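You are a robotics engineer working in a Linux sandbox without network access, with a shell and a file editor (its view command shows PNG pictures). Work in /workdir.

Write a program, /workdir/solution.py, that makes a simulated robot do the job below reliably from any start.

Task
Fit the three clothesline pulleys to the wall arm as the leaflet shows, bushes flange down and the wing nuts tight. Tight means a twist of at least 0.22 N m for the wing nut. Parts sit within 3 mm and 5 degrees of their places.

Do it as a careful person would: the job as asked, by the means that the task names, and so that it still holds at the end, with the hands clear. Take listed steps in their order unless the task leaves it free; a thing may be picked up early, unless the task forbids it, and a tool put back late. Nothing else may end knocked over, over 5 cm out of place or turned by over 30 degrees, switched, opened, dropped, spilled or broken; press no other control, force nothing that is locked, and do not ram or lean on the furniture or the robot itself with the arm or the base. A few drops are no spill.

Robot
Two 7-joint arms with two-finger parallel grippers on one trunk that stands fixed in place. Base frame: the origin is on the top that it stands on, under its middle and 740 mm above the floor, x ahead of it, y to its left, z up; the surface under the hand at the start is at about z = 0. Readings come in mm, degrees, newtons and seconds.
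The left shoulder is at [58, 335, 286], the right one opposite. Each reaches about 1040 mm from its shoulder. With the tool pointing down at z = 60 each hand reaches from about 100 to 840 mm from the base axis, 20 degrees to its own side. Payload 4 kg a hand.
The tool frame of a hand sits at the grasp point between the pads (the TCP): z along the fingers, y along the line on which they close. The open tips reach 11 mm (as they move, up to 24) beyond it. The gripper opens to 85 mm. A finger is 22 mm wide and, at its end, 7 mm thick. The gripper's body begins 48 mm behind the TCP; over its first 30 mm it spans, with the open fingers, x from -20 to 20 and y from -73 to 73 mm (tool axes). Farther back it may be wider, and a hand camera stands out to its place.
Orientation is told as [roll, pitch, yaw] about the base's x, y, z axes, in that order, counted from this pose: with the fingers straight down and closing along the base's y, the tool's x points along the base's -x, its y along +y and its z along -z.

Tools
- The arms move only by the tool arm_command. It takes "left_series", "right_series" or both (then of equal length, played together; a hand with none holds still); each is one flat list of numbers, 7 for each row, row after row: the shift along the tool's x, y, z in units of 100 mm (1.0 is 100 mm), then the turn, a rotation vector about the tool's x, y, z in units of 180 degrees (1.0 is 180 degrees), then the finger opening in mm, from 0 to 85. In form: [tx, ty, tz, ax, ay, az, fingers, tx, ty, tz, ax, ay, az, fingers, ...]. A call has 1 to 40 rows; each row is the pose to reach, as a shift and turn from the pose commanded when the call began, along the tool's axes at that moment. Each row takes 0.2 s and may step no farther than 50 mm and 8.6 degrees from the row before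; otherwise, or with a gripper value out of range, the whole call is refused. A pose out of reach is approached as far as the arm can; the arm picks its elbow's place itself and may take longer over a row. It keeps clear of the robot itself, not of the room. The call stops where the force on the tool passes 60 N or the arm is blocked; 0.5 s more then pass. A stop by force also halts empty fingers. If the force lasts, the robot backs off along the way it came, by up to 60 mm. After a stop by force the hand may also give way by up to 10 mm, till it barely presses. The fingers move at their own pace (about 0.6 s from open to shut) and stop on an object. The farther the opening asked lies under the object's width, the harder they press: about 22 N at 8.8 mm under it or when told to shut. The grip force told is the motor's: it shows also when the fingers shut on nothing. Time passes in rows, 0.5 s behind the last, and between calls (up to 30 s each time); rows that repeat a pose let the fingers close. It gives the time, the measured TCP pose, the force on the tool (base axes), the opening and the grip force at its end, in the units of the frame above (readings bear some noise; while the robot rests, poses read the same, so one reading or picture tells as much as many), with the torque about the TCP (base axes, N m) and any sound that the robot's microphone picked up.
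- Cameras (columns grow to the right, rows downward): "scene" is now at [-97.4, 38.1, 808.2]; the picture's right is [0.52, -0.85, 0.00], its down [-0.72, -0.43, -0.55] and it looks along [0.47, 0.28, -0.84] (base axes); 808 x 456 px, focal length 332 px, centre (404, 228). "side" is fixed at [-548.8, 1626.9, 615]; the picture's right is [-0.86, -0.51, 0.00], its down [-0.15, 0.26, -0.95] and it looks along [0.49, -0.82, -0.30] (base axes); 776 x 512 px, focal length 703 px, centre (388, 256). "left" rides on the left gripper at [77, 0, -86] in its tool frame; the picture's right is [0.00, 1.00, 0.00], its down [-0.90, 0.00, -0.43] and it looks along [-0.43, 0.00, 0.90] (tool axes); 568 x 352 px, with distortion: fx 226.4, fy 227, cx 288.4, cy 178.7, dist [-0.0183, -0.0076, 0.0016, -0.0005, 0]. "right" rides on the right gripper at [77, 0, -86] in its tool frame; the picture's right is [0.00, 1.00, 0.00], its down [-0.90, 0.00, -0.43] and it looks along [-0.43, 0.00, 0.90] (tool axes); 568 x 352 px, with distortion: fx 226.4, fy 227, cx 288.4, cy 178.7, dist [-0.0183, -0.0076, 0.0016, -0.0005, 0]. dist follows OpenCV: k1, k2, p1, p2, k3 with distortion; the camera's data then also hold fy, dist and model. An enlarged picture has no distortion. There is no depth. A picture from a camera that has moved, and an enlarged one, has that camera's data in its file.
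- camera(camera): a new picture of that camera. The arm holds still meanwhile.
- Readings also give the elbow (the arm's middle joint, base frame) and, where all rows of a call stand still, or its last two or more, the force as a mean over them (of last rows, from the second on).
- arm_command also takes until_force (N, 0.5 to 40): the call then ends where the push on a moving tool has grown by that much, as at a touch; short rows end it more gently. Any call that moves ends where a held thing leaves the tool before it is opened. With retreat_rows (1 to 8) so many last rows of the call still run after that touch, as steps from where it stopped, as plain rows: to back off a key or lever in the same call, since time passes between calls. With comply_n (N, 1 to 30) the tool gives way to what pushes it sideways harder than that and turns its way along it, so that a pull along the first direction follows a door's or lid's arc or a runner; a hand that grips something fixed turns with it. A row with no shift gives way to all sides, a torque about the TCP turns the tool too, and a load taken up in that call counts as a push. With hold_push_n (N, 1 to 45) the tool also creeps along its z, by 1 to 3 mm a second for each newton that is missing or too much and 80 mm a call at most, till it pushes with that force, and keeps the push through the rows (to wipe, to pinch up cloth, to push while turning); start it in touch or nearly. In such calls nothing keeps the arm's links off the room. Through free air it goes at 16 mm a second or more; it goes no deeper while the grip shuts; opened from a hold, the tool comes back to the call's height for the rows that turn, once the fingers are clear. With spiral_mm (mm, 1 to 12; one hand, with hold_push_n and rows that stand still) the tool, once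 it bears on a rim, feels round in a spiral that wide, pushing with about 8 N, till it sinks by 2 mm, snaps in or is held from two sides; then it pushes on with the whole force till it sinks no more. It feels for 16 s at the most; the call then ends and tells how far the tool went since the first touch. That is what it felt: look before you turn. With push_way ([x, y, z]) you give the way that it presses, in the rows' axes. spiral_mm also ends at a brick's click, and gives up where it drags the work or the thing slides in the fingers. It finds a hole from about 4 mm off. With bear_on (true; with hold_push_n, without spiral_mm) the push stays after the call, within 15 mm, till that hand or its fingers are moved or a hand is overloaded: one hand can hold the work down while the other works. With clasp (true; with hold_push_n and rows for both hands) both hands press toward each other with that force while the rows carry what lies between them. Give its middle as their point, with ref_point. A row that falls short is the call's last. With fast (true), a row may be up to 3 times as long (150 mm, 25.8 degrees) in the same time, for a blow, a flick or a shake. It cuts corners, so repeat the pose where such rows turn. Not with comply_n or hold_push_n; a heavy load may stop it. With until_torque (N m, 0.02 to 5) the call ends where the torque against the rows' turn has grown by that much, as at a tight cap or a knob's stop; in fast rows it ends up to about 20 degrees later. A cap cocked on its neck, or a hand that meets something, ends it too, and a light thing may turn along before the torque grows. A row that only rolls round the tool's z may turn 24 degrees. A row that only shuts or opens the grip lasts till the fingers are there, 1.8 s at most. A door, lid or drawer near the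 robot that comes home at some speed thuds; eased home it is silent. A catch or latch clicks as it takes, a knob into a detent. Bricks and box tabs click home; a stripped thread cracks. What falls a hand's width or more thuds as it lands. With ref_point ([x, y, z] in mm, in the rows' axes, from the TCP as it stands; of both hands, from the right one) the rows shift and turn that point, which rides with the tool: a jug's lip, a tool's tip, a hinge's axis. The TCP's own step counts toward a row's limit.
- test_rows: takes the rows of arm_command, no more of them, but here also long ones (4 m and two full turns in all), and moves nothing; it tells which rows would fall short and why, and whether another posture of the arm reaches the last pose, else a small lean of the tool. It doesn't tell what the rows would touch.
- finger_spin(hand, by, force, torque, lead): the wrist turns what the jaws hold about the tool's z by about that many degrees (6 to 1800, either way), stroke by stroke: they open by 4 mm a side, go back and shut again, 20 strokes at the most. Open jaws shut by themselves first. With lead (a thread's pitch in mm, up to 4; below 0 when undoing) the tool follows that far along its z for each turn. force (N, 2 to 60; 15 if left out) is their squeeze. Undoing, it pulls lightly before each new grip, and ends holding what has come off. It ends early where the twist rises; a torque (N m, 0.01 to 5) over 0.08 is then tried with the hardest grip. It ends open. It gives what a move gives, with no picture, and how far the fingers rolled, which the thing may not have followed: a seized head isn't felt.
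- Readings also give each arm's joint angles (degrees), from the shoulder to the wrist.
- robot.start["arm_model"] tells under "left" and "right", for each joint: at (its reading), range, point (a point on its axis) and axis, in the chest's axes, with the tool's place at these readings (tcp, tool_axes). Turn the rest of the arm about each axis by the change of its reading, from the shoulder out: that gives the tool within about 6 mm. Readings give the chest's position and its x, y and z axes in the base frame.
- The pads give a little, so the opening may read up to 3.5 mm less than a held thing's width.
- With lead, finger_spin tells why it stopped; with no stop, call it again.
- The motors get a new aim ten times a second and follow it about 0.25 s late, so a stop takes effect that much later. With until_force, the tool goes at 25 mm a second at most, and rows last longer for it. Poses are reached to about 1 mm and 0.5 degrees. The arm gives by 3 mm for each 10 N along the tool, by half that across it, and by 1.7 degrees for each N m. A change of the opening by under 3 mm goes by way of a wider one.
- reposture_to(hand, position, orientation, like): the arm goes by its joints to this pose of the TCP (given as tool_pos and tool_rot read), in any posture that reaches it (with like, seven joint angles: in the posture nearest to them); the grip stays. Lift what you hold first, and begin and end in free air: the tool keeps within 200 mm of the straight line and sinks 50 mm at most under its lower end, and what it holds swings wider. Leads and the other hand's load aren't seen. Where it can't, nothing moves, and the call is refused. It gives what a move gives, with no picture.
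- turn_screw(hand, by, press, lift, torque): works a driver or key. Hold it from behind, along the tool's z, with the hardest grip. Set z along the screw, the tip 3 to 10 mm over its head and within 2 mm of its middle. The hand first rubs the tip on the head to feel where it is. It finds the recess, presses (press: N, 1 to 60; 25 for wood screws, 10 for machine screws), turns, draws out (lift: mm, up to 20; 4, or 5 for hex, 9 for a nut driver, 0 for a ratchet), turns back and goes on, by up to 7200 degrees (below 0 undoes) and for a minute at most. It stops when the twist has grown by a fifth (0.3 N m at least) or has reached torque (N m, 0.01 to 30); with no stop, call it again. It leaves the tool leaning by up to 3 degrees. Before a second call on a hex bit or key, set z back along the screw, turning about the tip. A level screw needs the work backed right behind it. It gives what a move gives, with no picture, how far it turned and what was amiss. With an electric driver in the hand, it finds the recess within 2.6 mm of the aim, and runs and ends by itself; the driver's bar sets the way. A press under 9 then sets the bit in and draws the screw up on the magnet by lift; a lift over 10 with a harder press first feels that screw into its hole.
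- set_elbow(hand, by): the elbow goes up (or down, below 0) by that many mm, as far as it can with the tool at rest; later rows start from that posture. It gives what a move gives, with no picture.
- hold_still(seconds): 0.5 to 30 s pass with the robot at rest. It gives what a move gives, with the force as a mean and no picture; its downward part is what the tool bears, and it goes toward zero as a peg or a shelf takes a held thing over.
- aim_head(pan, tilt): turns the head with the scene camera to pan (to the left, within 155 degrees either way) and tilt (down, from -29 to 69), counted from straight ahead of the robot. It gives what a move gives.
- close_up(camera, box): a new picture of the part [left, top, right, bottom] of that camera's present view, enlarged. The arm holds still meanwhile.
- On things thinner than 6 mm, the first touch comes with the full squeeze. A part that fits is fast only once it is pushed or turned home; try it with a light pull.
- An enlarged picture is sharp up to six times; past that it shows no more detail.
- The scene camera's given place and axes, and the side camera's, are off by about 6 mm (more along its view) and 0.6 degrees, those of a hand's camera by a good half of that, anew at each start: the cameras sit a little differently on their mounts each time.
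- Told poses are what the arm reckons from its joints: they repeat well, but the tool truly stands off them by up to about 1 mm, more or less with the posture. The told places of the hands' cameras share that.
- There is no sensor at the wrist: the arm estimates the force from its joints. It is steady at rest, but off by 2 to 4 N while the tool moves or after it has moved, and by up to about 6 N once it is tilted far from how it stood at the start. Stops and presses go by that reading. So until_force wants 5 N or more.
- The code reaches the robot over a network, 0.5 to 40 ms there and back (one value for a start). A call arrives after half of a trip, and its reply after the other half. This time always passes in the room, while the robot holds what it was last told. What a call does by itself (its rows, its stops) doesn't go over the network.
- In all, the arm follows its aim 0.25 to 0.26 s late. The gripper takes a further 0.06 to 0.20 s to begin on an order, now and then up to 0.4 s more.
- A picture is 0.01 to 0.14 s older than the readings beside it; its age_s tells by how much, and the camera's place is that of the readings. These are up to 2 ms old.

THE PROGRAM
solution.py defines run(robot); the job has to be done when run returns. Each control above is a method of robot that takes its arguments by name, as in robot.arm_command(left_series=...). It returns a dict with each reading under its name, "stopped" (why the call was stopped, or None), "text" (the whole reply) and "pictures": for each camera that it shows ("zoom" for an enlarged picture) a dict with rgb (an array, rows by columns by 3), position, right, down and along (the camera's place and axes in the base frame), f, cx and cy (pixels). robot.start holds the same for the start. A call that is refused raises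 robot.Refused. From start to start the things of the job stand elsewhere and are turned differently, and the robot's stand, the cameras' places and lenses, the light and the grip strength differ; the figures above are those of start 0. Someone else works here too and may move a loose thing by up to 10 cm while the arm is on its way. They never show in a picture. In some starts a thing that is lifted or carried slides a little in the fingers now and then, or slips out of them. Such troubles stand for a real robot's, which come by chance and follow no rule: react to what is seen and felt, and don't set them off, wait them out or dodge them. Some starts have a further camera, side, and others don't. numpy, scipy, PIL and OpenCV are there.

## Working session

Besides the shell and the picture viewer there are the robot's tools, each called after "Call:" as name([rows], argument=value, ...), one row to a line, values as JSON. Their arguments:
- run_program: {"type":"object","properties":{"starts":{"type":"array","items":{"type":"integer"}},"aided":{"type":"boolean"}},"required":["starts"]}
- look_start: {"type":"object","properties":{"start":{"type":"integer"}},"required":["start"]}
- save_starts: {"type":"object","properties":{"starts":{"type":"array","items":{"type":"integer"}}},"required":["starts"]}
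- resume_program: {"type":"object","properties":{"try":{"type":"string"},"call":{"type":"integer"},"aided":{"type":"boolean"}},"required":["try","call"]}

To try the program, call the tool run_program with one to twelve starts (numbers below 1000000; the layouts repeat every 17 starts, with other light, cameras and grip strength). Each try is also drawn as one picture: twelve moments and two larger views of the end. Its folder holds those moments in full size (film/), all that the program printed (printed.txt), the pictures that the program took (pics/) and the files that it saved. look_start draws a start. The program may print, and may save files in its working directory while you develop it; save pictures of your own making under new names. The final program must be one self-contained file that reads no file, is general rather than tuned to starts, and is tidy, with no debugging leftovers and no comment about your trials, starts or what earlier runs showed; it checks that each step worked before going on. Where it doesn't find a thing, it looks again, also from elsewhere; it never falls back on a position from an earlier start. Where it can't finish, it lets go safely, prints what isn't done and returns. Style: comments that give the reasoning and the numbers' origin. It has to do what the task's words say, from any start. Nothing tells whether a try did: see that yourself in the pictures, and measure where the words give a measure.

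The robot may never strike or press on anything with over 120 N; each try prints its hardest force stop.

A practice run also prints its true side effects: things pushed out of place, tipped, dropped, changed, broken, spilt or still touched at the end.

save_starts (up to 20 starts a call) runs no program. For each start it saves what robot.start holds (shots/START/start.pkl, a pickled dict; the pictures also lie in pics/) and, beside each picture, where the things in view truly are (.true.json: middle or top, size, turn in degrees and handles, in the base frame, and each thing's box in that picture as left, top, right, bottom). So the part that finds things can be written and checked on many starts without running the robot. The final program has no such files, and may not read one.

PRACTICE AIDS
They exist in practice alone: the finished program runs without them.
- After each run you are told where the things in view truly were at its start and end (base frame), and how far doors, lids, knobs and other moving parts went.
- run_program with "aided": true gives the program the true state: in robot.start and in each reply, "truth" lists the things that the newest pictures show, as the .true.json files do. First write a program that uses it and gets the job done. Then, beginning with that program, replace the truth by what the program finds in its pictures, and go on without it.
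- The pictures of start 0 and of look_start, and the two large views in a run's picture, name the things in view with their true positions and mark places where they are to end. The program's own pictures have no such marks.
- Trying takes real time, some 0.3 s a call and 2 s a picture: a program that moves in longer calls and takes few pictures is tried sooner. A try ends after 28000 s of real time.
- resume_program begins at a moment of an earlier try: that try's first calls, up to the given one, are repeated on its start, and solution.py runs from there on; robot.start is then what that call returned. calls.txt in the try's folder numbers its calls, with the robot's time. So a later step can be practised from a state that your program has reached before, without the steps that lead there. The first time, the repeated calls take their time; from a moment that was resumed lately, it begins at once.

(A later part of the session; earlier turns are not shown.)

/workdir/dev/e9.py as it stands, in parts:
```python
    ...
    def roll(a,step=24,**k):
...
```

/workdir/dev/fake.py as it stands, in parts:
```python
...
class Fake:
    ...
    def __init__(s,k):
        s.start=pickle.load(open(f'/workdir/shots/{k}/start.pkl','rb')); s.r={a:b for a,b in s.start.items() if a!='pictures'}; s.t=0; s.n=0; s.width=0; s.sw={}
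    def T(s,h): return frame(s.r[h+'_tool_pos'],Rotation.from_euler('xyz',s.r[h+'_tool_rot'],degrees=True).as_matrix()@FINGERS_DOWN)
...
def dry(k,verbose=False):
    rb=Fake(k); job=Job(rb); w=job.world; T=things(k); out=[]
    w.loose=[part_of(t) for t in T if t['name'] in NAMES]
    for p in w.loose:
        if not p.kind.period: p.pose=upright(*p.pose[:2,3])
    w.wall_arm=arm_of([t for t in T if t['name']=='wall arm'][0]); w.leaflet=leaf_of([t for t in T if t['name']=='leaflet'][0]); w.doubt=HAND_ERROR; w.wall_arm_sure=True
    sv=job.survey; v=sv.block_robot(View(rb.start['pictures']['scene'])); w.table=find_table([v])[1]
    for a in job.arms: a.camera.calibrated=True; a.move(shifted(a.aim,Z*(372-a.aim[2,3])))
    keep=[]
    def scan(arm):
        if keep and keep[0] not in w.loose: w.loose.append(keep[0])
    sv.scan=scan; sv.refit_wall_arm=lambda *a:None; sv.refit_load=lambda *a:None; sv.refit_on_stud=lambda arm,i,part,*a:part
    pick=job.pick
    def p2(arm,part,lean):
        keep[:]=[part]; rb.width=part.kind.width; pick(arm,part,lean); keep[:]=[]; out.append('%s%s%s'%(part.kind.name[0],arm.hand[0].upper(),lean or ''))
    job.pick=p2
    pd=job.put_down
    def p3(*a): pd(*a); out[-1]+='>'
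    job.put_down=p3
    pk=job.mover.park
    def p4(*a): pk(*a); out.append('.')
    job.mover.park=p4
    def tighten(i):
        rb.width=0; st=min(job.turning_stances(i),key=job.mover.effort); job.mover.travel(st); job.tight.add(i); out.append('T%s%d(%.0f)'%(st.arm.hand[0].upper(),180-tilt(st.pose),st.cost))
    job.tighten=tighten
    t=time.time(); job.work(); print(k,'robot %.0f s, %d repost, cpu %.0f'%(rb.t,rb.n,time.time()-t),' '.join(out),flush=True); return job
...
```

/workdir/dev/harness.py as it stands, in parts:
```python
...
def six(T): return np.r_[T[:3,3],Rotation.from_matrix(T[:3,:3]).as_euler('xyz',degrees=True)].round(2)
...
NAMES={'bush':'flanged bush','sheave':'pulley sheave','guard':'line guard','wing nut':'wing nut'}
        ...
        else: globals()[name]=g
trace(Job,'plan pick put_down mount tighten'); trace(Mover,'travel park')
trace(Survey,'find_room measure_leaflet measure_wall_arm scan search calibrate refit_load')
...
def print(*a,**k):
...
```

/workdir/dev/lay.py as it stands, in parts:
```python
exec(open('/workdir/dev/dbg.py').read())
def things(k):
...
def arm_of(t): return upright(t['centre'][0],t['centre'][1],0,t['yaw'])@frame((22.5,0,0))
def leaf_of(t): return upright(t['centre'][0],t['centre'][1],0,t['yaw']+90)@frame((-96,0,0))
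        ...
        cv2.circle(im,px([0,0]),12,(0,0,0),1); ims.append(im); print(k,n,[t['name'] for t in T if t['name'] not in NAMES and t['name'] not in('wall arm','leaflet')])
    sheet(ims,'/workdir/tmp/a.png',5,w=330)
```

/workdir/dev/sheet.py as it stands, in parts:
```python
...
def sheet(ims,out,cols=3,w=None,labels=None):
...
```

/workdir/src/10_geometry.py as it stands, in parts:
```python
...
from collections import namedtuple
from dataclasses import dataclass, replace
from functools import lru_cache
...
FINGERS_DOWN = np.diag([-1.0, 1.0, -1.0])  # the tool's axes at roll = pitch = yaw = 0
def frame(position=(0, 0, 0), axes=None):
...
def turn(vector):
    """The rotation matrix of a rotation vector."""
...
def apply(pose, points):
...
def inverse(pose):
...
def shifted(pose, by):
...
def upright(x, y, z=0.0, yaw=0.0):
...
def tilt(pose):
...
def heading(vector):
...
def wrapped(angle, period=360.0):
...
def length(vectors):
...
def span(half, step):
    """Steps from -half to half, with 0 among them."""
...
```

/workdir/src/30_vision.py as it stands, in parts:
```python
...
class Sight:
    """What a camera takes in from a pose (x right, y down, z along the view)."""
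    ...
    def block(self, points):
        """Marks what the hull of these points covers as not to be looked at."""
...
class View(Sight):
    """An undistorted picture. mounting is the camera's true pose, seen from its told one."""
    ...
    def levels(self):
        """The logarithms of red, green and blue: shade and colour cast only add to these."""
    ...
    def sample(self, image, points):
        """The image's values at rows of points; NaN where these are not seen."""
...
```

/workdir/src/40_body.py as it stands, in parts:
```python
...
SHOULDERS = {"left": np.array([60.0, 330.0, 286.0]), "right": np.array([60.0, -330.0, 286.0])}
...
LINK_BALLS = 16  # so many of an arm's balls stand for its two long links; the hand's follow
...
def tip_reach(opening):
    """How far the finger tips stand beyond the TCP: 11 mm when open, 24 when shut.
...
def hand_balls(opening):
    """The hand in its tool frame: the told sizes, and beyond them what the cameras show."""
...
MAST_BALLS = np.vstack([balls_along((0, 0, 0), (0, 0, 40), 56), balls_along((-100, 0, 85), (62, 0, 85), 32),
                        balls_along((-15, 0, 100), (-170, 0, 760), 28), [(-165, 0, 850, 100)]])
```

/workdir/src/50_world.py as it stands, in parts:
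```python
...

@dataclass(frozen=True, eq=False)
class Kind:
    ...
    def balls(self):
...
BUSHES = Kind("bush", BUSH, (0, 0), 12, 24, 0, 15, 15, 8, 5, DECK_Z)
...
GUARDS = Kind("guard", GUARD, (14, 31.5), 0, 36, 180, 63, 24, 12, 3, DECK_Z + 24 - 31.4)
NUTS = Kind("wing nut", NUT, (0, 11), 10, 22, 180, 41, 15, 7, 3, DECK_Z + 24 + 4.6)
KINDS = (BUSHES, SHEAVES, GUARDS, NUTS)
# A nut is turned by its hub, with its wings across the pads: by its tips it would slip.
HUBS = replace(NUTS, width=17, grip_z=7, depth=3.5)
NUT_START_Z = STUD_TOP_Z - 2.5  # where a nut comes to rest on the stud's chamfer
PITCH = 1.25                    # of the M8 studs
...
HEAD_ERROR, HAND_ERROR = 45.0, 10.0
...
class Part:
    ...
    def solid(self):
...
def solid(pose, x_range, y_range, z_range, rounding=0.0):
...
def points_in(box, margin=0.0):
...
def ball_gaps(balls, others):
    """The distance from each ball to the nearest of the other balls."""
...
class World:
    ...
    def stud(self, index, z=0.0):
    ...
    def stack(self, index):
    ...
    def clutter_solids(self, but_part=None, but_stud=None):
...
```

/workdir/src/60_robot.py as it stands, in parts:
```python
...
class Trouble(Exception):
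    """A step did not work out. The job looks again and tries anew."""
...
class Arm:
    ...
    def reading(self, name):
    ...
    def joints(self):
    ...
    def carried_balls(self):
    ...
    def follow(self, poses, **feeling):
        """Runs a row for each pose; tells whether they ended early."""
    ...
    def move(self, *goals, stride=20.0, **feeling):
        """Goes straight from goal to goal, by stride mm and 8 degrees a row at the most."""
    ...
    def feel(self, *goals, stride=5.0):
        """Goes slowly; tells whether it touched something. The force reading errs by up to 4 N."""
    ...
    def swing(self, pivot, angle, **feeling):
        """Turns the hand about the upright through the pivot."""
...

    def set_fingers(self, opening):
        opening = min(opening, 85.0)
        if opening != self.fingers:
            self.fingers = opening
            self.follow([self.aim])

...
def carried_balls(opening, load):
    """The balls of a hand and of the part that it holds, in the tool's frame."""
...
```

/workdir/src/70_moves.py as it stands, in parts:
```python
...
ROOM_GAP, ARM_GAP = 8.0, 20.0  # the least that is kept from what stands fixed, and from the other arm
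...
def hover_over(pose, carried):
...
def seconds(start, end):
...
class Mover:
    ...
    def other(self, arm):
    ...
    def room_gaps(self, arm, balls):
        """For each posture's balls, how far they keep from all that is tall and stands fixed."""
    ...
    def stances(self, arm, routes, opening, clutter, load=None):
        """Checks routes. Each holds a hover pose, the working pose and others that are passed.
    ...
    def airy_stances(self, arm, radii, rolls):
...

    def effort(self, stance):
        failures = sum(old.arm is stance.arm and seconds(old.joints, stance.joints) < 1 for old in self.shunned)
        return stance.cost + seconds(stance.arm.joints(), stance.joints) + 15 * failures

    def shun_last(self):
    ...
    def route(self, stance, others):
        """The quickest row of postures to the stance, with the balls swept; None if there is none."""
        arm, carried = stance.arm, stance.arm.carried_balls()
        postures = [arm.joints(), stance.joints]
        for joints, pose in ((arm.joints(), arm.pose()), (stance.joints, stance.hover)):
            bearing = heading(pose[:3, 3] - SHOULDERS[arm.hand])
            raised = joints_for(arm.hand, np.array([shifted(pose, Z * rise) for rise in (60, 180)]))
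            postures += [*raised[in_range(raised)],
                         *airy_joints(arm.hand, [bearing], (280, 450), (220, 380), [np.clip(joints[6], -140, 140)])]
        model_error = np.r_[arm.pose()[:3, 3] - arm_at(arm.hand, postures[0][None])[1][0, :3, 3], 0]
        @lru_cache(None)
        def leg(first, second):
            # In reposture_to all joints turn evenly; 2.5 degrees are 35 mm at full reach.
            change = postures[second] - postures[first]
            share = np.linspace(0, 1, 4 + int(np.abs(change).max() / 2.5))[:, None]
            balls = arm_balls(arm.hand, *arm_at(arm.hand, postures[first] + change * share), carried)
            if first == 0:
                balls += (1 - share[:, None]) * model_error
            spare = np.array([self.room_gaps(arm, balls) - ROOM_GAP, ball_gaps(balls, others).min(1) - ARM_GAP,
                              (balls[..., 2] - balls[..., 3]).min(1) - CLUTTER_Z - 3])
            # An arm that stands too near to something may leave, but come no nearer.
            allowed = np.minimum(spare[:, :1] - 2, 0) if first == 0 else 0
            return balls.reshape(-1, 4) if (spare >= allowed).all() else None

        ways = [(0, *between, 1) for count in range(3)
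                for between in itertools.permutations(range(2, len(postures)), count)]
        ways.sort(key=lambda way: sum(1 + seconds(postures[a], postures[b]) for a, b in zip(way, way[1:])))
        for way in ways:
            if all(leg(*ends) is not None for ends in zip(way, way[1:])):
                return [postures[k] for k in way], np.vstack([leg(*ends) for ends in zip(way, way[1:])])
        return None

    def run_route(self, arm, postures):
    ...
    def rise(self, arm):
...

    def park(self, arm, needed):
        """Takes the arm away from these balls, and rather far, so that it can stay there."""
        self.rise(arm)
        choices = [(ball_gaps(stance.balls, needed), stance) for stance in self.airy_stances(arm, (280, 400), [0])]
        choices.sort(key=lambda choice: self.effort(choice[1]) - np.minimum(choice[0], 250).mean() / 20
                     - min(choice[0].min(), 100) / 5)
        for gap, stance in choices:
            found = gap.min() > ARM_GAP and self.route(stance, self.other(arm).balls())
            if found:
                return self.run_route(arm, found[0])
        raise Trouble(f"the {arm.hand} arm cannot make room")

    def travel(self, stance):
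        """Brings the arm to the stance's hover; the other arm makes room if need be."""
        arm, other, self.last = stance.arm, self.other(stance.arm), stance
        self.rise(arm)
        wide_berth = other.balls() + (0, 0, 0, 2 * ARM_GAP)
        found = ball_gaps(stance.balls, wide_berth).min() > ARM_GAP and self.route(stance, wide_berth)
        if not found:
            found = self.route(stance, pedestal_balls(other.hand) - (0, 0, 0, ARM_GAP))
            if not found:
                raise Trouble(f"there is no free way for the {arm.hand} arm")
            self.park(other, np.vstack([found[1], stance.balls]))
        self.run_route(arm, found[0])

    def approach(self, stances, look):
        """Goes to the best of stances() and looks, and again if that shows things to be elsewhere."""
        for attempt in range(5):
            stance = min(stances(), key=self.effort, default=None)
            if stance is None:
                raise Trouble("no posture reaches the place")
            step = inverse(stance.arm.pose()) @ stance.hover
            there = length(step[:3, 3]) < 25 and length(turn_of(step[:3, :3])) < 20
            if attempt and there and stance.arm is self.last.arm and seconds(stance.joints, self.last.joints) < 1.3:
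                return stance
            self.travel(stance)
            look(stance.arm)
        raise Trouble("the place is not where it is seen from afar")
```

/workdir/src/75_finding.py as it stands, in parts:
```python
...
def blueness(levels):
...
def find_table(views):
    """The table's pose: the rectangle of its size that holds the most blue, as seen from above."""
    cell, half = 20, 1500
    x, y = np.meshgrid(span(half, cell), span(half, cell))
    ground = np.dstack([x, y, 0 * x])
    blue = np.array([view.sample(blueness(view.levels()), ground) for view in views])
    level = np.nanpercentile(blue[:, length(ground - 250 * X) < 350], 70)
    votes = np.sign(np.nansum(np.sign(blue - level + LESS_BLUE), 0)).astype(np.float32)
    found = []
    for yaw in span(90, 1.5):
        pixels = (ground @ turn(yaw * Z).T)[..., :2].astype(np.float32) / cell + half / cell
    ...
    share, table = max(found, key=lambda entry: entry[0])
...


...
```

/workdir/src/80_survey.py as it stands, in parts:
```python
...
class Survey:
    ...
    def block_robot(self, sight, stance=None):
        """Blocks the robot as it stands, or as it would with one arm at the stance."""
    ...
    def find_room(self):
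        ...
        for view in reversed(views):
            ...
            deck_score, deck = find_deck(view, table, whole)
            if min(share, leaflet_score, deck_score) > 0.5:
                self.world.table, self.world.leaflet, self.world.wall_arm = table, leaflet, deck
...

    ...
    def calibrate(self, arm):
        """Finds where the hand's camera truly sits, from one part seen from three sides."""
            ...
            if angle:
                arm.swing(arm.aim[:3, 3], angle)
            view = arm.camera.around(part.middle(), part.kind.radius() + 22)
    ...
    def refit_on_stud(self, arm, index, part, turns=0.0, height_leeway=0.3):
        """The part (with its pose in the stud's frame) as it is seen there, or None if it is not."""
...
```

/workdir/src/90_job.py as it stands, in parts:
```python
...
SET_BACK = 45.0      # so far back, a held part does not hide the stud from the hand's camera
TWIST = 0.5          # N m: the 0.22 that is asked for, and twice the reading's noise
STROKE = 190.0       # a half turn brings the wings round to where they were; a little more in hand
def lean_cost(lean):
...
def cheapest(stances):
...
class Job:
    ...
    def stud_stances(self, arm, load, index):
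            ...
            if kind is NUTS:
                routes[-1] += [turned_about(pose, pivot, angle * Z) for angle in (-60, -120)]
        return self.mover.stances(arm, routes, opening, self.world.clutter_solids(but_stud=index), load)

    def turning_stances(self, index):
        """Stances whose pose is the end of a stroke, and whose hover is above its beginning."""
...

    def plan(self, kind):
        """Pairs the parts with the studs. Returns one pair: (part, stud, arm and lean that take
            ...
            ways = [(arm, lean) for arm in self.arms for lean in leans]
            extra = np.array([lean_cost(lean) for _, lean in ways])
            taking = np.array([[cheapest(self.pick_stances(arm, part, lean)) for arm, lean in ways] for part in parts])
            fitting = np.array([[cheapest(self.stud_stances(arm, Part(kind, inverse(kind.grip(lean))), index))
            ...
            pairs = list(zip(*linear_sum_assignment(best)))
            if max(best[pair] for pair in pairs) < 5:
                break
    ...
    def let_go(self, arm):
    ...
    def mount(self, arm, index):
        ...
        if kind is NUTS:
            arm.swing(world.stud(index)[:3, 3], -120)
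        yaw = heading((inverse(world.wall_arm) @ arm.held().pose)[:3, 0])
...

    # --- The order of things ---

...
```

```bash
cd /workdir && cat > /tmp/d.py <<'EOF'
import sys; sys.argv=['x']
src=open('/workdir/dev/fake.py').read().rsplit('for k in (map',1)[0]
exec(src)
for k in list(range(17))+[21,38,55,72,27]:
    rb=Fake(k); job=Job(rb); w=job.world; T=things(k)
    w.wall_arm=arm_of([t for t in T if t['name']=='wall arm'][0]); w.leaflet=leaf_of([t for t in T if t['name']=='leaflet'][0]); w.doubt=HAND_ERROR
    sv=job.survey; v=sv.block_robot(View(rb.start['pictures']['scene'])); w.table=find_table([v])[1]
    w.fitted=[[Part(kk,upright(0,0,kk.seat_z if kk is not NUTS else 52.5)) for kk in KINDS] for i in range(3)]
    out=[]
    for i in range(3):
        st=job.turning_stances(i); p=w.stud(i)[:3,3]
        out.append('%3d/%3d '%(length((p-SHOULDERS['left'])[:2]),length((p-SHOULDERS['right'])[:2]))+' '.join('%s%d:%3.0f'%(a.hand[0],180-tilt(s.pose)+.01,s.cost) if s else '      ' for a in job.arms for s in [min([s for s in st if s.arm is a],key=lambda s:s.cost,default=None)]))
    print('%2d'%k,' | '.join(out),six(w.table)[[0,1,5]].round())
EOF
python3 /tmp/d.py 2>&1 | cut -c1-700
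```

```text
 0 296/627 l0:  0 r0:  0 | 352/541 l0:  0 r0:  0 | 427/462 l0:  0 r0:  0 [320. 180.   0.]
 1 264/656 l0:  0 r0:  0 | 303/560 l0:  0 r0:  0 | 368/468 l0:  0 r0:  0 [325. 192.  -2.]
 2 255/628 l0:  0 r0:  0 | 306/533 l0:  0 r0:  0 | 380/444 l0:  0 r0:  0 [320. 100.   0.]
 3 213/472        r0:  0 | 279/493 l0:  0 r0:  0 | 364/534 l0:  0 r0:  0 [320. 100.   0.]
 4 329/684 l0:  0 r0:  0 | 256/728 l0:  0        | 212/783               [308. 121. -44.]
 5 265/536 l0:  0 r0:  0 | 183/519        r0:  5 | 136/523        r17: 89 [260. 140.   0.]
 6 332/641 l0:  0 r0:  0 | 383/555 l0:  0 r0:  0 | 452/477 l0:  0 r0:  0 [340. 160.   0.]
 7 200/632        r0:  0 | 303/668 l0:  0 r0:  0 | 407/718 l0:  7        [360. 260.   0.]
 8 323/542 l0:  0 r0:  0 | 395/455 l0:  0 r0:  0 | 480/378 l0:  0 r0:  0 [320. 220.   0.]
 9 236/634        r0:  0 | 283/536 l0:  0 r0:  0 | 355/442 l0:  0 r0:  0 [300. 140.   0.]
10 350/703 l0:  0 r0:  0 | 246/661 l0:  0 r0:  0 | 143/634               [340. 220.   0.]
11 451/485 l0:  0 r0:  0 | 370/552 l0:  0 r0:  0 | 305/629 l0:  0 r0:  0 [340. 140.   0.]
12 252/433 l0:  0 r0:  0 | 279/492 l0:  0 r0:  0 | 338/565 l0:  0 r0:  0 [340. 200.   0.]
13 250/585 l0:  0 r0:  0 | 315/491 l0:  0 r0:  0 | 397/401 l0:  0 r0:  0 [280. 100.   0.]
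14 167/544        r0: 19 | 257/443 l0:  0 r0:  0 | 356/344 l0: 11 r0: 11 [280. 160.   0.]
15 232/576        r0:  0 | 169/529        r0: 18 | 159/500        r5: 24 [ -71. -305.  -76.]
16 365/695 l0:  0 r0:  0 | 263/644 l0:  0 r0:  0 | 165/607        r5: 23 [340. 260.   0.]
21 329/684 l0:  0 r0:  0 | 256/728 l0:  0        | 212/783               [307. 150. -44.]
38 330/684 l0:  0 r0:  0 | 257/728 l0:  0        | 212/783               [266. 106. -44.]
55 329/684 l0:  0 r0:  0 | 256/728 l0:  0        | 212/783               [277. 128. -42.]
72 329/684 l0:  0 r0:  0 | 256/728 l0:  0        | 212/783               [280. 121. -44.]
27 350/703 l0:  0 r0:  0 | 246/661 l0:  0 r0:  0 | 143/634               [340. 200.   0.]
```

```bash
cd /workdir && python3 - <<'EOF'
def sub(path, old, new):
    s=open(path).read(); assert s.count(old)==1,(path,old,s.count(old)); open(path,'w').write(s.replace(old,new))
p='src/70_moves.py'
sub(p,'''        return stance.cost + seconds(stance.arm.joints(), stance.joints) + 15 * failures
''','''        return stance.cost + seconds(stance.arm.joints(), stance.joints) + self.switch_cost(stance.arm) + 15 * failures
''')
sub(p,'''    def effort(self, stance):
''','''    def switch_cost(self, arm):
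        """The arm that worked last mostly has to make room for the other."""
        return 7.0 if self.last and self.last.arm is not arm else 0.0

    def effort(self, stance):
''')
p='src/50_world.py'
sub(p,'''# A nut is turned by its hub, with its wings across the pads: by its tips it would slip.
HUBS = replace(NUTS, width=17, grip_z=7, depth=3.5)
''','')
sub('src/10_geometry.py','dataclass, replace','dataclass')
p='src/60_robot.py'
sub(p,'''    def set_fingers(''','''    def roll(self, angle, **feeling):
        """Turns the hand about its own z; a positive angle tightens a nut."""
        # The last joint makes 70 degrees a second; beyond that the whole arm would swing along.
        count = 1 + int(abs(angle) / 12)
        return self.follow([self.aim @ upright(0, 0, 0, angle * k / count) for k in range(1, count + 1)], **feeling)

    def set_fingers(''')
sub('src/80_survey.py','arm.swing(arm.aim[:3, 3], angle)','arm.roll(-angle)')
p='src/90_job.py'
s=open(p).read()
a=s.index('    def turning_stances'); b=s.index('    def plan(')
s=s[:a]+'''    def turning_stances(self, arms, index):
        """Stances whose pose is the end of a stroke, and whose hover is above its beginning.

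        The pads touch the nut's tapered hub at two points only, so the hand may lean a little
        to any side and still drive it by a plain roll.
        """
        base, found = self.world.stack(index)[-1].pose[:3, 3], []
        for lean in (0, 4, 8, 12):
            routes = []
            for side, yaw in itertools.product(range(0, 360, 45 if lean else 360), range(0, 360, 15)):
                axes = turn(lean * turn(side * Z) @ X) @ turn(yaw * Z) @ FINGERS_DOWN
                tips_z = 3.5 + 13 * np.sin(np.radians(lean))  # clear of the guard, well below the hub's top at 11
                end = frame(base + tips_z * Z - tip_reach(HUB_WIDTH) * axes[:, 2], axes)
                seated = shifted(end, Z * (NUTS.seat_z - base[2]))
                stroke = [seated @ upright(0, 0, 0, -angle) for angle in np.linspace(0, STROKE, 9)]
                routes.append([hover_over(stroke[-1], hand_balls(PASS_WINGS)), end, *stroke])
            clutter = self.world.clutter_solids(but_stud=index)
            found += [stance._replace(cost=3 * (stance.cost + lean)) for arm in arms
                      for stance in self.mover.stances(arm, routes, PASS_WINGS, clutter)]
            if cheapest(found) < 3 * (lean + 4):
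                break
        return found

'''+s[b:]
s=s.replace('''            extra = np.array([lean_cost(lean) for _, lean in ways])
''','''            extra = np.array([lean_cost(lean) + self.mover.switch_cost(arm) for arm, lean in ways])
''').replace("for pair in pairs) < 5:","for pair in pairs) < 10:").replace("for angle in (-60, -120)]","for angle in (-45, -90)]").replace("[:3, 3], -120)","[:3, 3], -90)")
s=s.replace('''TWIST = 0.5 ''','''HUB_WIDTH = 17.0
PASS_WINGS = 56.0    # the opening at which the fingers go round the 41 mm wings
TWIST = 0.5 ''')
a=s.index('    def tighten('); b=s.index('    # --- The order of things')
s=s[:a]+'''    def follow_nut(self, arm, index, turns):
        """Looks where the nut is now. It shows, too, if the wall arm has given way a little."""
        world = self.world
        nut = self.survey.refit_on_stud(arm, index, world.fitted[index][-1], turns, height_leeway=0.5)
        if nut is None:
            world.wall_arm_sure = False
            raise Trouble("the wing nut is not seen on its stud")
        world.wall_arm = world.wall_arm @ frame(nut.pose[:3, 3] * (1, 1, 0))
        world.fitted[index][-1].pose = upright(0, 0, max(nut.pose[2, 3], NUTS.seat_z), heading(nut.pose[:3, 0]))

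    def twist(self, arm, stroke):
        """Turns the gripped nut by the stroke at the most; tells whether it has become tight."""
        zero = arm.reading("torque")[2]
        # Pressed down, the light wall arm holds on to the table rather than turn with the nut.
        arm.move(shifted(arm.aim, -4.5 * Z))
        if arm.roll(stroke, until_torque=0.25):
            for _ in range(12):
                if arm.reading("torque")[2] - zero > TWIST:
                    return True
                arm.roll(3)
        return False

    def tighten(self, index):
        """Runs the nut down by half turns. It is held by its hub with the wings across the
        pads, whose edges then drive the wings; held by its tips it would slip at 0.2 N m."""
        world = self.world
        best = min(self.turning_stances(self.arms, index), key=self.mover.effort, default=None)
        if best is None:
            raise Trouble("no hand can turn the wing nut")
        arm, nut = best.arm, world.fitted[index][-1]
        if not arm.camera.calibrated:
            return self.survey.calibrate(arm)
        arm.set_fingers(PASS_WINGS)
        stance = self.mover.approach(lambda: self.turning_stances([arm], index), lambda _: self.follow_nut(arm, index, 90))
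        planned = apply(world.stud(index), nut.pose[:3, 3])

        def before_end(axis):
            return heading(axis) - heading(stance.pose[:3, 1])

        # The nut has about 13 half turns to go.
        for _ in range(22):
            pose = world.stud(index) @ nut.pose
            now = wrapped(before_end(arm.aim[:3, 1]) - 90) + 90
            if arm.feel(shifted(stance.pose, pose[:3, 3] - planned) @ upright(0, 0, 0, -now)):
                raise Trouble("the fingers met something beside the wing nut")
            # A nut that has lagged a little is pushed into line by the closing pads.
            stroke = min((before_end(pose[:3, 0]) - 35) % 180 + 35, STROKE)
            arm.roll(now - stroke)
            arm.set_fingers(0)
            if self.twist(arm, stroke):
                self.tight.add(index)
                return self.let_go(arm)
            turned = stroke - before_end(arm.aim[:3, 1])
            turned = wrapped(turned - 90) + 90
            nut.pose = upright(0, 0, -PITCH * turned / 360, -turned) @ nut.pose
            arm.set_fingers(PASS_WINGS)
            self.follow_nut(arm, index, 32)
        raise Trouble("the wing nut does not get tight")

'''+s[b:]
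open(p,'w').write(s)
sub('dev/fake.py','job.turning_stances(i)','job.turning_stances(job.arms,i)')
EOF
sed -i 's/turning_stances(i)/turning_stances(job.arms,i)/' /tmp/d.py; python3 /tmp/d.py 2>&1 | head -17 | cut -c1-200
python3 - <<'EOF'
__name__='x'
exec(open('/workdir/dev/dbg.py').read())
ims=[]
for k in (15,38):
    s=pickle.load(open(f'/workdir/shots/{k}/start.pkl','rb')); v=View(s['pictures']['scene']); b=blueness(v.levels())
    ims+=[v.rgb,np.uint8(np.clip(128+(b-np.percentile(b,85))*400,0,255))[...,None].repeat(3,2)]
sheet(ims,'/workdir/tmp/a.png',2,w=560)
EOF
```

```text
 0 296/627 l0:  0 r0:  0 | 352/541 l0:  0 r0:  0 | 427/462 l0:  0 r0:  0 [320. 180.   0.]
 1 264/656 l0:  0 r0:  0 | 303/560 l0:  0 r0:  0 | 368/468 l0:  0 r0:  0 [325. 192.  -2.]
 2 255/628 l0:  0 r0:  0 | 306/533 l0:  0 r0:  0 | 380/444 l0:  0 r0:  0 [320. 100.   0.]
 3 213/472        r0:  0 | 279/493 l0:  0 r0:  0 | 364/534 l0:  0 r0:  0 [320. 100.   0.]
 4 329/684 l0:  0 r0:  0 | 256/728 l0:  0        | 212/783 l8: 24        [308. 121. -44.]
 5 265/536 l0:  0 r0:  0 | 183/519        r0:  3 | 136/523        r12: 52 [260. 140.   0.]
 6 332/641 l0:  0 r0:  0 | 383/555 l0:  0 r0:  0 | 452/477 l0:  0 r0:  0 [340. 160.   0.]
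 7 200/632        r0:  0 | 303/668 l0:  0 r0:  0 | 407/718 l0:  4        [360. 260.   0.]
 8 323/542 l0:  0 r0:  0 | 395/455 l0:  0 r0:  0 | 480/378 l0:  0 r0:  0 [320. 220.   0.]
 9 236/634        r0:  0 | 283/536 l0:  0 r0:  0 | 355/442 l0:  0 r0:  0 [300. 140.   0.]
10 350/703 l0:  0 r0:  0 | 246/661 l0:  0 r0:  0 | 143/634        r8: 41 [340. 220.   0.]
11 451/485 l0:  0 r0:  0 | 370/552 l0:  0 r0:  0 | 305/629 l0:  0 r0:  0 [340. 140.   0.]
12 252/433 l0:  0 r0:  0 | 279/492 l0:  0 r0:  0 | 338/565 l0:  0 r0:  0 [340. 200.   0.]
13 250/585 l0:  0 r0:  0 | 315/491 l0:  0 r0:  0 | 397/401 l0:  0 r0:  0 [280. 100.   0.]
14 167/544        r0: 12 | 257/443 l0:  0 r0:  0 | 356/344 l0:  7 r0:  6 [280. 160.   0.]
15 232/576        r0:  0 | 169/529        r0: 11 | 159/500        r0: 17 [ -71. -305.  -76.]
16 365/695 l0:  0 r0:  0 | 263/644 l0:  0 r0:  0 | 165/607        r0: 14 [340. 260.   0.]
```

View /workdir/tmp/a.png

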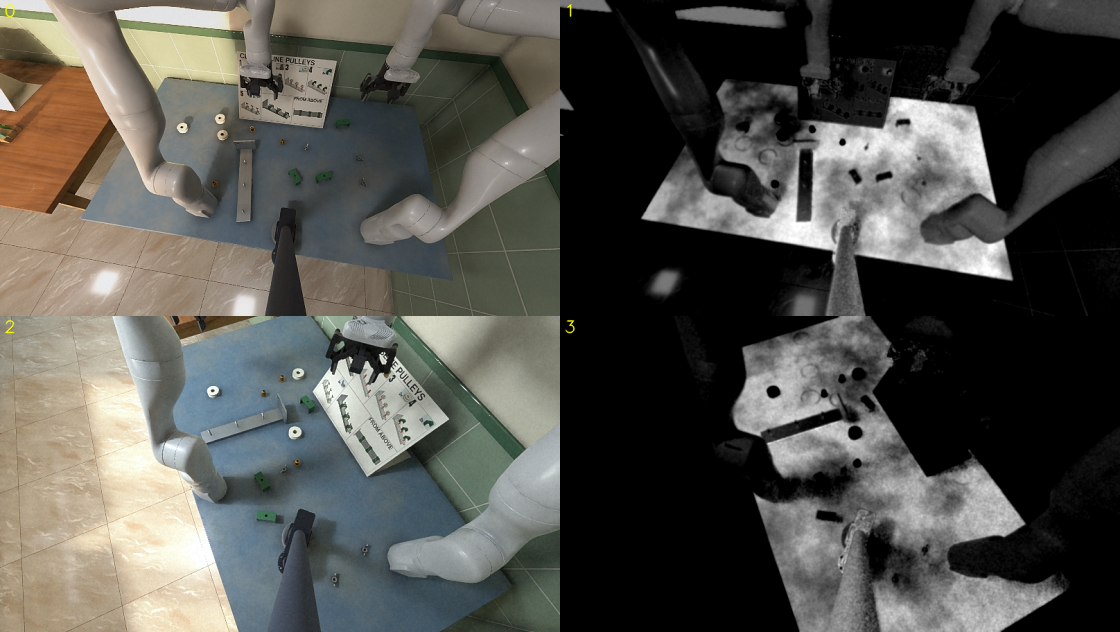

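```bash
cd /workdir && cat > /tmp/d2.py <<'EOF'
import sys; sys.argv=['x']
exec(open('/workdir/dev/fake.py').read().rsplit('for k in (map',1)[0])
R={}
for k in sorted(int(d) for d in os.listdir('shots')):
    rb=Fake(k); job=Job(rb); v=job.survey.block_robot(View(rb.start['pictures']['scene'])); o=[]
    for LESS_BLUE in (.18,.3,.4,.5):
        s,t=find_table([v]); o.append('%.2f %4d %4d %3d'%(s,*six(t)[[0,1,5]]))
    x,y=np.meshgrid(span(1500,20),span(1500,20)); g=np.dstack([x,y,0*x]); b=v.sample(blueness(v.levels()),g); level=np.nanpercentile(b[length(g-250*X)<350],70)
    LESS_BLUE=.3; t=find_table([v])[1]; l=abs(apply(inverse(t),g))[...,:2]
    print('%2d'%k,' | '.join(o),'in',np.nanpercentile(b[(l<(370,670)).all(-1)]-level,[20,35,50]),'out',np.nanpercentile(b[~(l<(430,730)).all(-1)]-level,[50,95]), 'dist' in rb.start['pictures']['scene'])
EOF
python3 /tmp/d2.py 2>&1 | cut -c1-200
```

```text
 0 0.38  320  180   0 | 0.46  320  180   0 | 0.55  320  180   0 | 0.75  587  245 -21 in [-0.18 -0.1  -0.03] out [-0.52 -0.42] False
 1 0.38  325  191  -1 | 0.46  340  200   0 | 0.69  360  200   0 | 0.81  751  -51  46 in [-0.2  -0.09 -0.04] out [-0.47 -0.37] False
 2 0.37  320  100   0 | 0.49  320  100   0 | 0.69  340  100   0 | 0.77  340  120   0 in [-0.21 -0.12 -0.06] out [-0.51 -0.38] False
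 3 0.38  320  100   0 | 0.51  340  100   0 | 0.58  340  100   0 | 0.76  340  100   0 in [-0.21 -0.12 -0.06] out [-0.54 -0.39] False
 4 0.34  308  121 -43 | 0.48  308  121 -43 | 0.58  325  127 -45 | 0.66  397   46 -46 in [-0.2  -0.11 -0.05] out [-0.57 -0.42] False
 5 0.41  260  140   0 | 0.49  260  140   0 | 0.62  280  140   0 | 0.80  605  157 -12 in [-0.17 -0.09 -0.02] out [-0.52 -0.4 ] False
 6 0.41  340  160   0 | 0.49  340  160   0 | 0.69  340  160   0 | 0.80  642  219 -28 in [-0.24 -0.11 -0.05] out [-0.5  -0.41] False
 7 0.51  360  260   0 | 0.57  360  260   0 | 0.77  360  260   0 | 0.82  630  276 -40 in [-0.16 -0.08 -0.02] out [-0.47 -0.36] False
 8 0.46  320  220   0 | 0.51  320  220   0 | 0.66  340  220   0 | 0.77  340  200   0 in [-0.15 -0.08 -0.03] out [-0.51 -0.41] False
 9 0.37  300  140   0 | 0.47  300  140   0 | 0.64  300  140   0 | 0.72  535 -104  70 in [-0.19 -0.1  -0.04] out [-0.59 -0.38] False
10 0.52  340  220   0 | 0.68  340  220   0 | 0.74  340  220   0 | 0.79  328  215  48 in [-0.16 -0.1  -0.05] out [-0.52 -0.36] False
11 0.42  340  140   0 | 0.50  340  140   0 | 0.69  340  140   0 | 0.77  625  191 -49 in [-0.2  -0.1  -0.04] out [-0.51 -0.39] False
12 0.45  340  200   0 | 0.54  340  200   0 | 0.71  340  200   0 | 0.78  685  223 -52 in [-0.18 -0.09 -0.04] out [-0.49 -0.36] False
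13 0.38  280  100   0 | 0.49  280  100   0 | 0.61  300  100   0 | 0.76  520  100   0 in [-0.21 -0.11 -0.05] out [-0.52 -0.41] False
14 0.44  280  160   0 | 0.53  280  160   0 | 0.70  300  160   0 | 0.77  300  160   0 in [-0.17 -0.1  -0.03] out [-0.52 -0.39] False
15 0.20  -70 -304 -76 | 0.32  340  120   0 | 0.46  340  120   0 | 0.69  340  120   0 in [-0.38 -0.24 -0.13] out [-0.61 -0.46] False
16 0.41  340  260   0 | 0.48  340  260   0 | 0.59  340  260   0 | 0.73  645  180 -57 in [-0.17 -0.09 -0.03] out [-0.51 -0.4 ] False
17 0.42  340  220   0 | 0.50  340  220   0 | 0.68  340  220   0 | 0.79  614  235 -49 in [-0.17 -0.09 -0.03] out [-0.49 -0.39] False
18 0.41  325  211  -1 | 0.50  340  200   0 | 0.75  603  243 -25 | 0.86  731  -94  42 in [-0.18 -0.08 -0.03] out [-0.44 -0.33] False
19 0.27  323   63  -3 | 0.39  320   80   0 | 0.55  340   80   0 | 0.74  579   61 -78 in [-0.23 -0.13 -0.08] out [-0.57 -0.39] False
20 0.36  360  120   0 | 0.48  360  120   0 | 0.57  340  100   0 | 0.74  360  100   0 in [-0.23 -0.13 -0.07] out [-0.54 -0.43] False
21 0.30  307  149 -43 | 0.42  311  141 -45 | 0.52  311  141 -45 | 0.64  479   25 -87 in [-0.22 -0.12 -0.06] out [-0.53 -0.41] False
22 0.37  280  160   0 | 0.55  280  160   0 | 0.74  280  160   0 | 0.82  703  -93  42 in [-0.21 -0.12 -0.05] out [-0.46 -0.34] False
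23 0.34  300  140   0 | 0.42  320  140   0 | 0.50  320  140   0 | 0.77  585  211 -22 in [-0.22 -0.1  -0.05] out [-0.52 -0.43] False
24 0.43  320  280   0 | 0.53  320  280   0 | 0.65  340  280   0 | 0.75  353  269   1 in [-0.17 -0.09 -0.04] out [-0.52 -0.39] False
25 0.39  305  212  -1 | 0.46  325  211  -1 | 0.65  340  220   0 | 0.79  574  124 -59 in [-0.18 -0.09 -0.03] out [-0.5 -0.4] False
26 0.45  300  140   0 | 0.56  300  160   0 | 0.76  300  160   0 | 0.79  300  160   0 in [-0.18 -0.09 -0.03] out [-0.47 -0.34] False
27 0.46  340  200   0 | 0.54  340  200   0 | 0.72  365  210  -1 | 0.85  731  -94  42 in [-0.17 -0.09 -0.04] out [-0.5  -0.37] False
28 0.44  340  160   0 | 0.53  340  160   0 | 0.75  340  160   0 | 0.81  640  204 -49 in [-0.2  -0.09 -0.04] out [-0.5  -0.36] False
29 0.36  305  212  -1 | 0.45  326  231  -1 | 0.53  332  222  -3 | 0.76  601  254 -27 in [-0.18 -0.09 -0.03] out [-0.53 -0.42] False
30 0.40  280  100   0 | 0.50  280  100   0 | 0.72  300  100   0 | 0.83  675 -130  43 in [-0.19 -0.1  -0.04] out [-0.47 -0.38] False
31 0.24  280  160   0 | 0.44  280  160   0 | 0.60  300  160   0 | 0.76  312  156   3 in [-0.28 -0.16 -0.09] out [-0.57 -0.43] False
32 0.37  320  100   0 | 0.48  320  100   0 | 0.55  340  100   0 | 0.82  582  178 -24 in [-0.21 -0.11 -0.05] out [-0.52 -0.43] False
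33 0.40  320  220   0 | 0.47  320  220   0 | 0.58  320  220   0 | 0.70  347  238   3 in [-0.17 -0.07 -0.01] out [-0.51 -0.4 ] False
38 0.29  266  105 -43 | 0.43  279  120 -43 | 0.49  282  113 -45 | 0.66  294  106 -43 in [-0.24 -0.12 -0.06] out [-0.62 -0.46] False
55 0.35  276  127 -42 | 0.47  276  127 -42 | 0.53  276  127 -42 | 0.65  380   52 -43 in [-0.19 -0.08 -0.03] out [-0.55 -0.41] False
72 0.34  279  120 -43 | 0.46  296  127 -45 | 0.55  311  113 -45 | 0.67  458   36 -85 in [-0.19 -0.08 -0.02] out [-0.55 -0.41] False
```

```bash
cd /workdir && python3 - <<'EOF'
def sub(path, old, new):
    s=open(path).read(); assert s.count(old)==1,(path,old,s.count(old)); open(path,'w').write(s.replace(old,new))
p='src/75_finding.py'
sub(p,'''    level = np.nanpercentile(blue[:, length(ground - 250 * X) < 350], 70)
    votes = np.sign(np.nansum(np.sign(blue - level + LESS_BLUE), 0)).astype(np.float32)
''','''    # What lies right before the robot is mostly table, and what lies far off is not.
    near = np.nanpercentile(blue[:, length(ground - 250 * X) < 350], 70)
    far = np.nanmedian(blue[:, length(ground) > 1100])
    votes = np.sign(np.nansum(np.sign(blue - (0.45 * near + 0.55 * far)), 0)).astype(np.float32)
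''')
sub('src/80_survey.py','if min(share, leaflet_score, deck_score) > 0.5:','if share > 0.25 and min(leaflet_score, deck_score) > 0.5:')
EOF
cat >> dev/harness.py <<'EOF'
_foreground=foreground
def foreground(view,table):
    with open('scans.pkl','ab') as f: pickle.dump(dict(n=PROXY.n,mounting=inverse(view.told)@view.pose,blocked=cv2.imencode('.png',view.blocked)[1],table=table,truth=PROXY.truth),f)
    if not TRUE_BLOBS: return _foreground(view,table)
    s=Sight(view.pose,view.f,view.centre,view.size); levels=np.zeros((*view.blocked.shape,3))
    for t in PROXY.truth:
        for k in KINDS:
            if NAMES[k.name]==t['name']:
                old=s.blocked.copy(); s.block(points_in(Part(k,upright(*t['centre'][:2],t['foot_top_z'][0],t['yaw']+90*(k is NUTS))).solid()))
                levels[s.blocked>old,0]={BUSHES:1,GUARDS:-1}.get(k,.2)
    return s.blocked>0,levels
TRUE_BLOBS=False
EOF
(timeout 280 python3 dev/fake.py 0 1 2 3 4 5 6 7 8 > /tmp/a.txt 2>&1 &  timeout 280 python3 dev/fake.py 9 10 11 12 13 14 15 16 > /tmp/b.txt 2>&1; wait); cat /tmp/a.txt /tmp/b.txt | cut -c1-220 | uniq -c | tail -40
```

```text
      1 0 robot 350 s, 40 repost, cpu 8 . bR bL . . bR-17 sL . sL sL gL gL gL5 wL TL0(0) . wL TL0(0) wL TL0(0)
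      1 1 robot 344 s, 36 repost, cpu 11 bL bL bL-5 sL-5 sL-10 . sR-5 gR gR gR wR TR0(0) wR TR0(0) . wL TL0(0)
      1 2 robot 349 s, 41 repost, cpu 12 bR . bR bL-25 . sL-5 . sR-5 sL-17 . gL gL gL-5 . wL TL0(0) wL TL0(0) wL TL0(0)
      1 3 robot 373 s, 45 repost, cpu 5 . bR bR bL . sL sL . sR gR gR . gL wL TL0(0) wL TL0(0) . wR TR0(0)
      1 4 robot 378 s, 48 repost, cpu 10 bL . bL bL-10 sL sL-5 sL-10 gL-5 gR . . gL-25 wL-5 TL0(0) . wL TL0(0) . wL-17 TL7(24)
      1 Trying anew: the left arm cannot make room.
      1 5 robot 412 s, 55 repost, cpu 15 bL-5 bL-17 bL-33> . bR . sR . . sL . sR-5 . gR-5 . gR . . gL-5 wR . . TR0(4) wR-5 TR0(0) wR-17 . . TR11(52)
      1 6 robot 355 s, 39 repost, cpu 10 bL bL-10 . bR-10 sR sL . sL gL gL . gL wL TL0(0) . wL TL0(0) wL TL0(0)
      1 7 robot 354 s, 42 repost, cpu 9 bL bL bL10 sL sL5 sL-10 gL . gL gR . wR . TR0(0) wR TR0(0) . wL TL0(4)
      1 8 robot 345 s, 35 repost, cpu 11 . bR bL . bL-17 sL sL sL-5 gL gL gL wL TL0(0) wL TL0(0) wL TL0(0)
      1 9 robot 451 s, 58 repost, cpu 15 bR . . bR-10 bR-40 .> . bR sR . sL5 . sL-33> sL gL gL gL-10 wL TL0(0) wL TL0(0) . wR . TR0(0)
      1 10 robot 375 s, 47 repost, cpu 10 bL . bR-10 bL-25 . sL-5 sL-5 . sR . gR gR gR10 . wR TR0(0) wR . . TR7(41) . wL TL0(0)
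      1 11 robot 372 s, 41 repost, cpu 10 . bR bL . bL-17 sL sL-5 . sR-5 gR gR . gL wL TL0(0) wL-5 TL0(0) . wR TR0(0)
      1 12 robot 348 s, 41 repost, cpu 9 . bR bR-10 bL . sL sL5 . sR-5 gR gR gR wR TR0(0) wR-5 TR0(0) wR TR0(0)
      1 13 robot 397 s, 54 repost, cpu 15 . bR-10 bL-25 . bL-25 sL5 sL-10 . sR-17 gR-5 gR . gL-25 wL TL0(0) . wL TL0(0) wR . TR0(0)
      3 Trying anew: the left arm cannot make room.
      1 Trying anew: there is no free way for the right arm.
      2 Trying anew: the left arm cannot make room.
      1 14 robot 497 s, 76 repost, cpu 48 . bR . bR-5 bL-5 . sL-5 sL . sR5 .> . sR .> . sR .> . sR .> . sR . gR . . gR5 . . gL-5 wL TL0(0) wR . . TR0(12) . wL-10 TL0(7)
      2 Trying anew: there is no free way for the right arm.
      1 15 robot 437 s, 67 repost, cpu 13 . bR . bR . bR-17 .> . bR-5 .> . bR . sR10 . . sL-5 sL-17 . gL-5 gR . gR . wR . . TR0(12) wR5 . . TR0(17) . wL-5 . TR0(0)
      1 16 robot 378 s, 44 repost, cpu 12 bL bL bL17 . sL sL sL-17 gL . gL-5 gR10 . wR TR0(0) wR TR0(0) . wR-17 . . TR0(14)
```

```bash
cd /workdir && python3 - <<'EOF'
def sub(path, old, new):
    s=open(path).read(); assert s.count(old)==1,(path,old,s.count(old)); open(path,'w').write(s.replace(old,new))
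p='src/70_moves.py'
s=open(p).read()
a=s.index('    def park('); b=s.index('    def approach(')
s=s[:a]+'''    def make_room(self, arm, stance):
        """Takes the arm well away from the other's stance; returns the other's route there."""
        self.rise(arm)

        def drawback(parked):
            gap = ball_gaps(stance.balls, parked.balls)
            return self.effort(parked) - np.minimum(gap, 250).mean() / 20 - min(gap.min(), 100) / 5

        for parked in sorted(self.airy_stances(arm, (280, 400), [0]), key=drawback)[:15]:
            way = ball_gaps(stance.balls, parked.balls).min() > ARM_GAP and self.route(stance, parked.balls)
            away = way and self.route(parked, stance.arm.balls())
            if away:
                self.run_route(arm, away)
                return way
        raise Trouble(f"there is no free way for the {stance.arm.hand} arm")

    def travel(self, stance):
        """Brings the arm to the stance's hover; the other arm makes room if need be."""
        arm, other, self.last = stance.arm, self.other(stance.arm), stance
        self.rise(arm)
        wide_berth = other.balls()[:LINK_BALLS + len(other.carried_balls())] + (0, 0, 0, 2 * ARM_GAP)
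        way = ball_gaps(stance.balls, wide_berth).min() > ARM_GAP and self.route(stance, wide_berth)
        self.run_route(arm, way or self.make_room(other, stance))

'''+s[b:]
s=s.replace("other.balls()[:LINK_BALLS + len(other.carried_balls())] +","other.balls() +")
s=s.replace('''to the stance, with the balls swept; None if there is none."""''','''to the stance that avoids these balls; None if there is none."""''')
s=s.replace('''        def leg(first, second):''','''        def is_free(first, second):''').replace('''            return balls.reshape(-1, 4) if (spare >= allowed).all() else None''','''            return (spare >= allowed).all()''')
s=s.replace('''            if all(leg(*ends) is not None for ends in zip(way, way[1:])):
                return [postures[k] for k in way], np.vstack([leg(*ends) for ends in zip(way, way[1:])])
''','''            if all(is_free(*ends) for ends in zip(way, way[1:])):
                return [postures[k] for k in way]
''')
open(p,'w').write(s)
s=open('dev/fake.py').read().replace('mover.park','mover.make_room').replace("def p4(*a): pk(*a); out.append('.')","def p4(*a): out.append('.'); return pk(*a)"); open('dev/fake.py','w').write(s)
sub('dev/harness.py',"'travel park'","'travel make_room'")
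EOF
(timeout 280 python3 dev/fake.py 5 9 10 > /tmp/a.txt 2>&1 &  timeout 280 python3 dev/fake.py 14 15 16 > /tmp/b.txt 2>&1; wait); cat /tmp/a.txt /tmp/b.txt | cut -c1-220 | uniq -c | tail -40
```

```text
      1 5 robot 414 s, 57 repost, cpu 12 bL-5 bL-17 bL-33> . bR . sR . . sL . sR-5 . gR-5 . gR . . gL-5 wR . . TR0(4) wR-5 . TR0(0) wR-17 . . TR11(53)
      1 9 robot 452 s, 59 repost, cpu 16 bR . . bR-10 bR-40 .> . bR sR . sL5 . sL-33> sL gL gL gL-10 . wL TL0(0) wL TL0(0) . wR . TR0(0)
      1 10 robot 372 s, 46 repost, cpu 10 bL . bR-10 bL-25 . sL-5 sL-5 . sR . gR . gR gR10 . wR TR0(0) wR . . TR7(41) . wL TL0(0)
     25 Trying anew: there is no free way for the right arm.
      1 14 robot 157 s, 23 repost, cpu 109 . bR . bR-5 bL-5 . sL-5 sL . . . . . . . . . . . . . . . . . . . . . . . . .
      2 Trying anew: there is no free way for the right arm.
      1 15 robot 433 s, 65 repost, cpu 13 . bR . bR . bR-17 . .> . bR-5 . .> . bR . sR10 . . sL-5 sL-17 . gL-5 gR . gR . wR . . TR0(12) wR5 . . TR0(17) . wL-5 . . TR0(0)
      1 16 robot 378 s, 45 repost, cpu 11 bL bL bL17 . sL sL sL-17 gL . gL-5 gR10 . wR . TR0(0) wR TR0(0) . wR-17 . . TR0(14)
```

```bash
cd /workdir && cat > /tmp/d.py <<'EOF'
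import sys; sys.argv=['x']
exec(open('/workdir/dev/fake.py').read().rsplit('for k in (map',1)[0])
_park=Mover.make_room
def park(self,other,st):
    try: return _park(self,other,st)
    except Trouble:
        arm=st.arm; print(arm.hand,six(arm.pose()),arm.joints(),'other',six(other.pose()),'\n goal',six(st.hover),st.joints,st.cost)
        far=np.array([[5e3,0,0,1]]); print('alone',self.route(st,far) is not None,'room',self.room_gaps(arm,st.balls),'mast',ball_gaps(st.balls,MAST_BALLS).min(1))
        P=self.airy_stances(other,(280,400),[0]); print([(round(ball_gaps(st.balls,p.balls).min()),round(p.joints[0]),round(p.joints[1]),self.route(st,p.balls) is not None,self.route(p,arm.balls()) is not None) for p in P if ball_gaps(st.balls,p.balls).min()>10])
        raise SystemExit
Mover.make_room=park
for k in (14,15):
    try: dry(k)
    except SystemExit: pass
EOF
python3 /tmp/d.py 2>&1 | cut -c1-900
```

```text
right [ 422.52 -160.95  380.    180.      0.     25.  ] [25.   11.77 -0.   79.78  0.   88.46  0.  ] other [ 177.45   -6.42  114.23 -180.      0.   -133.  ] 
 goal [221.33 383.78 113.27 180.    -5.   105.  ] [76.25 69.43 -0.   22.81 -2.42 83.38 28.94] 1.046158980381
Traceback (most recent call last):
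  File "/tmp/d.py", line 5, in park
    try: return _park(self,other,st)
                ~~~~~^^^^^^^^^^^^^^^
  File "/workdir/src/70_moves.py", line 160, in make_room
    raise Trouble(f"there is no free way for the {stance.arm.hand} arm")
x.Trouble: there is no free way for the right arm

During handling of the above exception, another exception occurred:

Traceback (most recent call last):
  File "/tmp/d.py", line 13, in <module>
    try: dry(k)
         ~~~^^^
  File "<string>", line 42, in dry
  File "/workdir/src/90_job.py", line 308, in work
    step()
    ~~~~^^
  File "/workdir/src/90_job.py", line 296, in <lambda>
    return lambda: self.fit_one(kind)
                   ~~~~~~~~~~~~^^^^^^
  File "/workdir/src/90_job.py", line 202, in fit_one
    self.pick(arm, part, lean)
    ~~~~~~~~~^^^^^^^^^^^^^^^^^
  File "<string>", line 31, in p2
  File "/workdir/src/90_job.py", line 119, in pick
    stance = self.mover.approach(lambda: self.pick_stances(arm, part, lean), look)
  File "/workdir/src/70_moves.py", line 180, in approach
    self.travel(stance)
    ~~~~~~~~~~~^^^^^^^^
  File "/workdir/src/70_moves.py", line 168, in travel
    self.run_route(arm, way or self.make_room(other, stance))
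                               ~~~~~~~~~~~~~~^^^^^^^^^^^^^^^
  File "<string>", line 37, in p4
  File "/tmp/d.py", line 8, in park
    far=np.array([[5e3,0,0,1]]); print('alone',self.route(st,far) is not None,'room',self.room_gaps(arm,st.balls),'mast',ball_gaps(st.balls,MAST_BALLS).min(1))
                                                                                                                         ~~~~~~~~~~~~~~~~~~~~~~~~~~~~~~~~~~^^^
numpy.exceptions.AxisError: axis 1 is out of bounds for array of dimension 1
```

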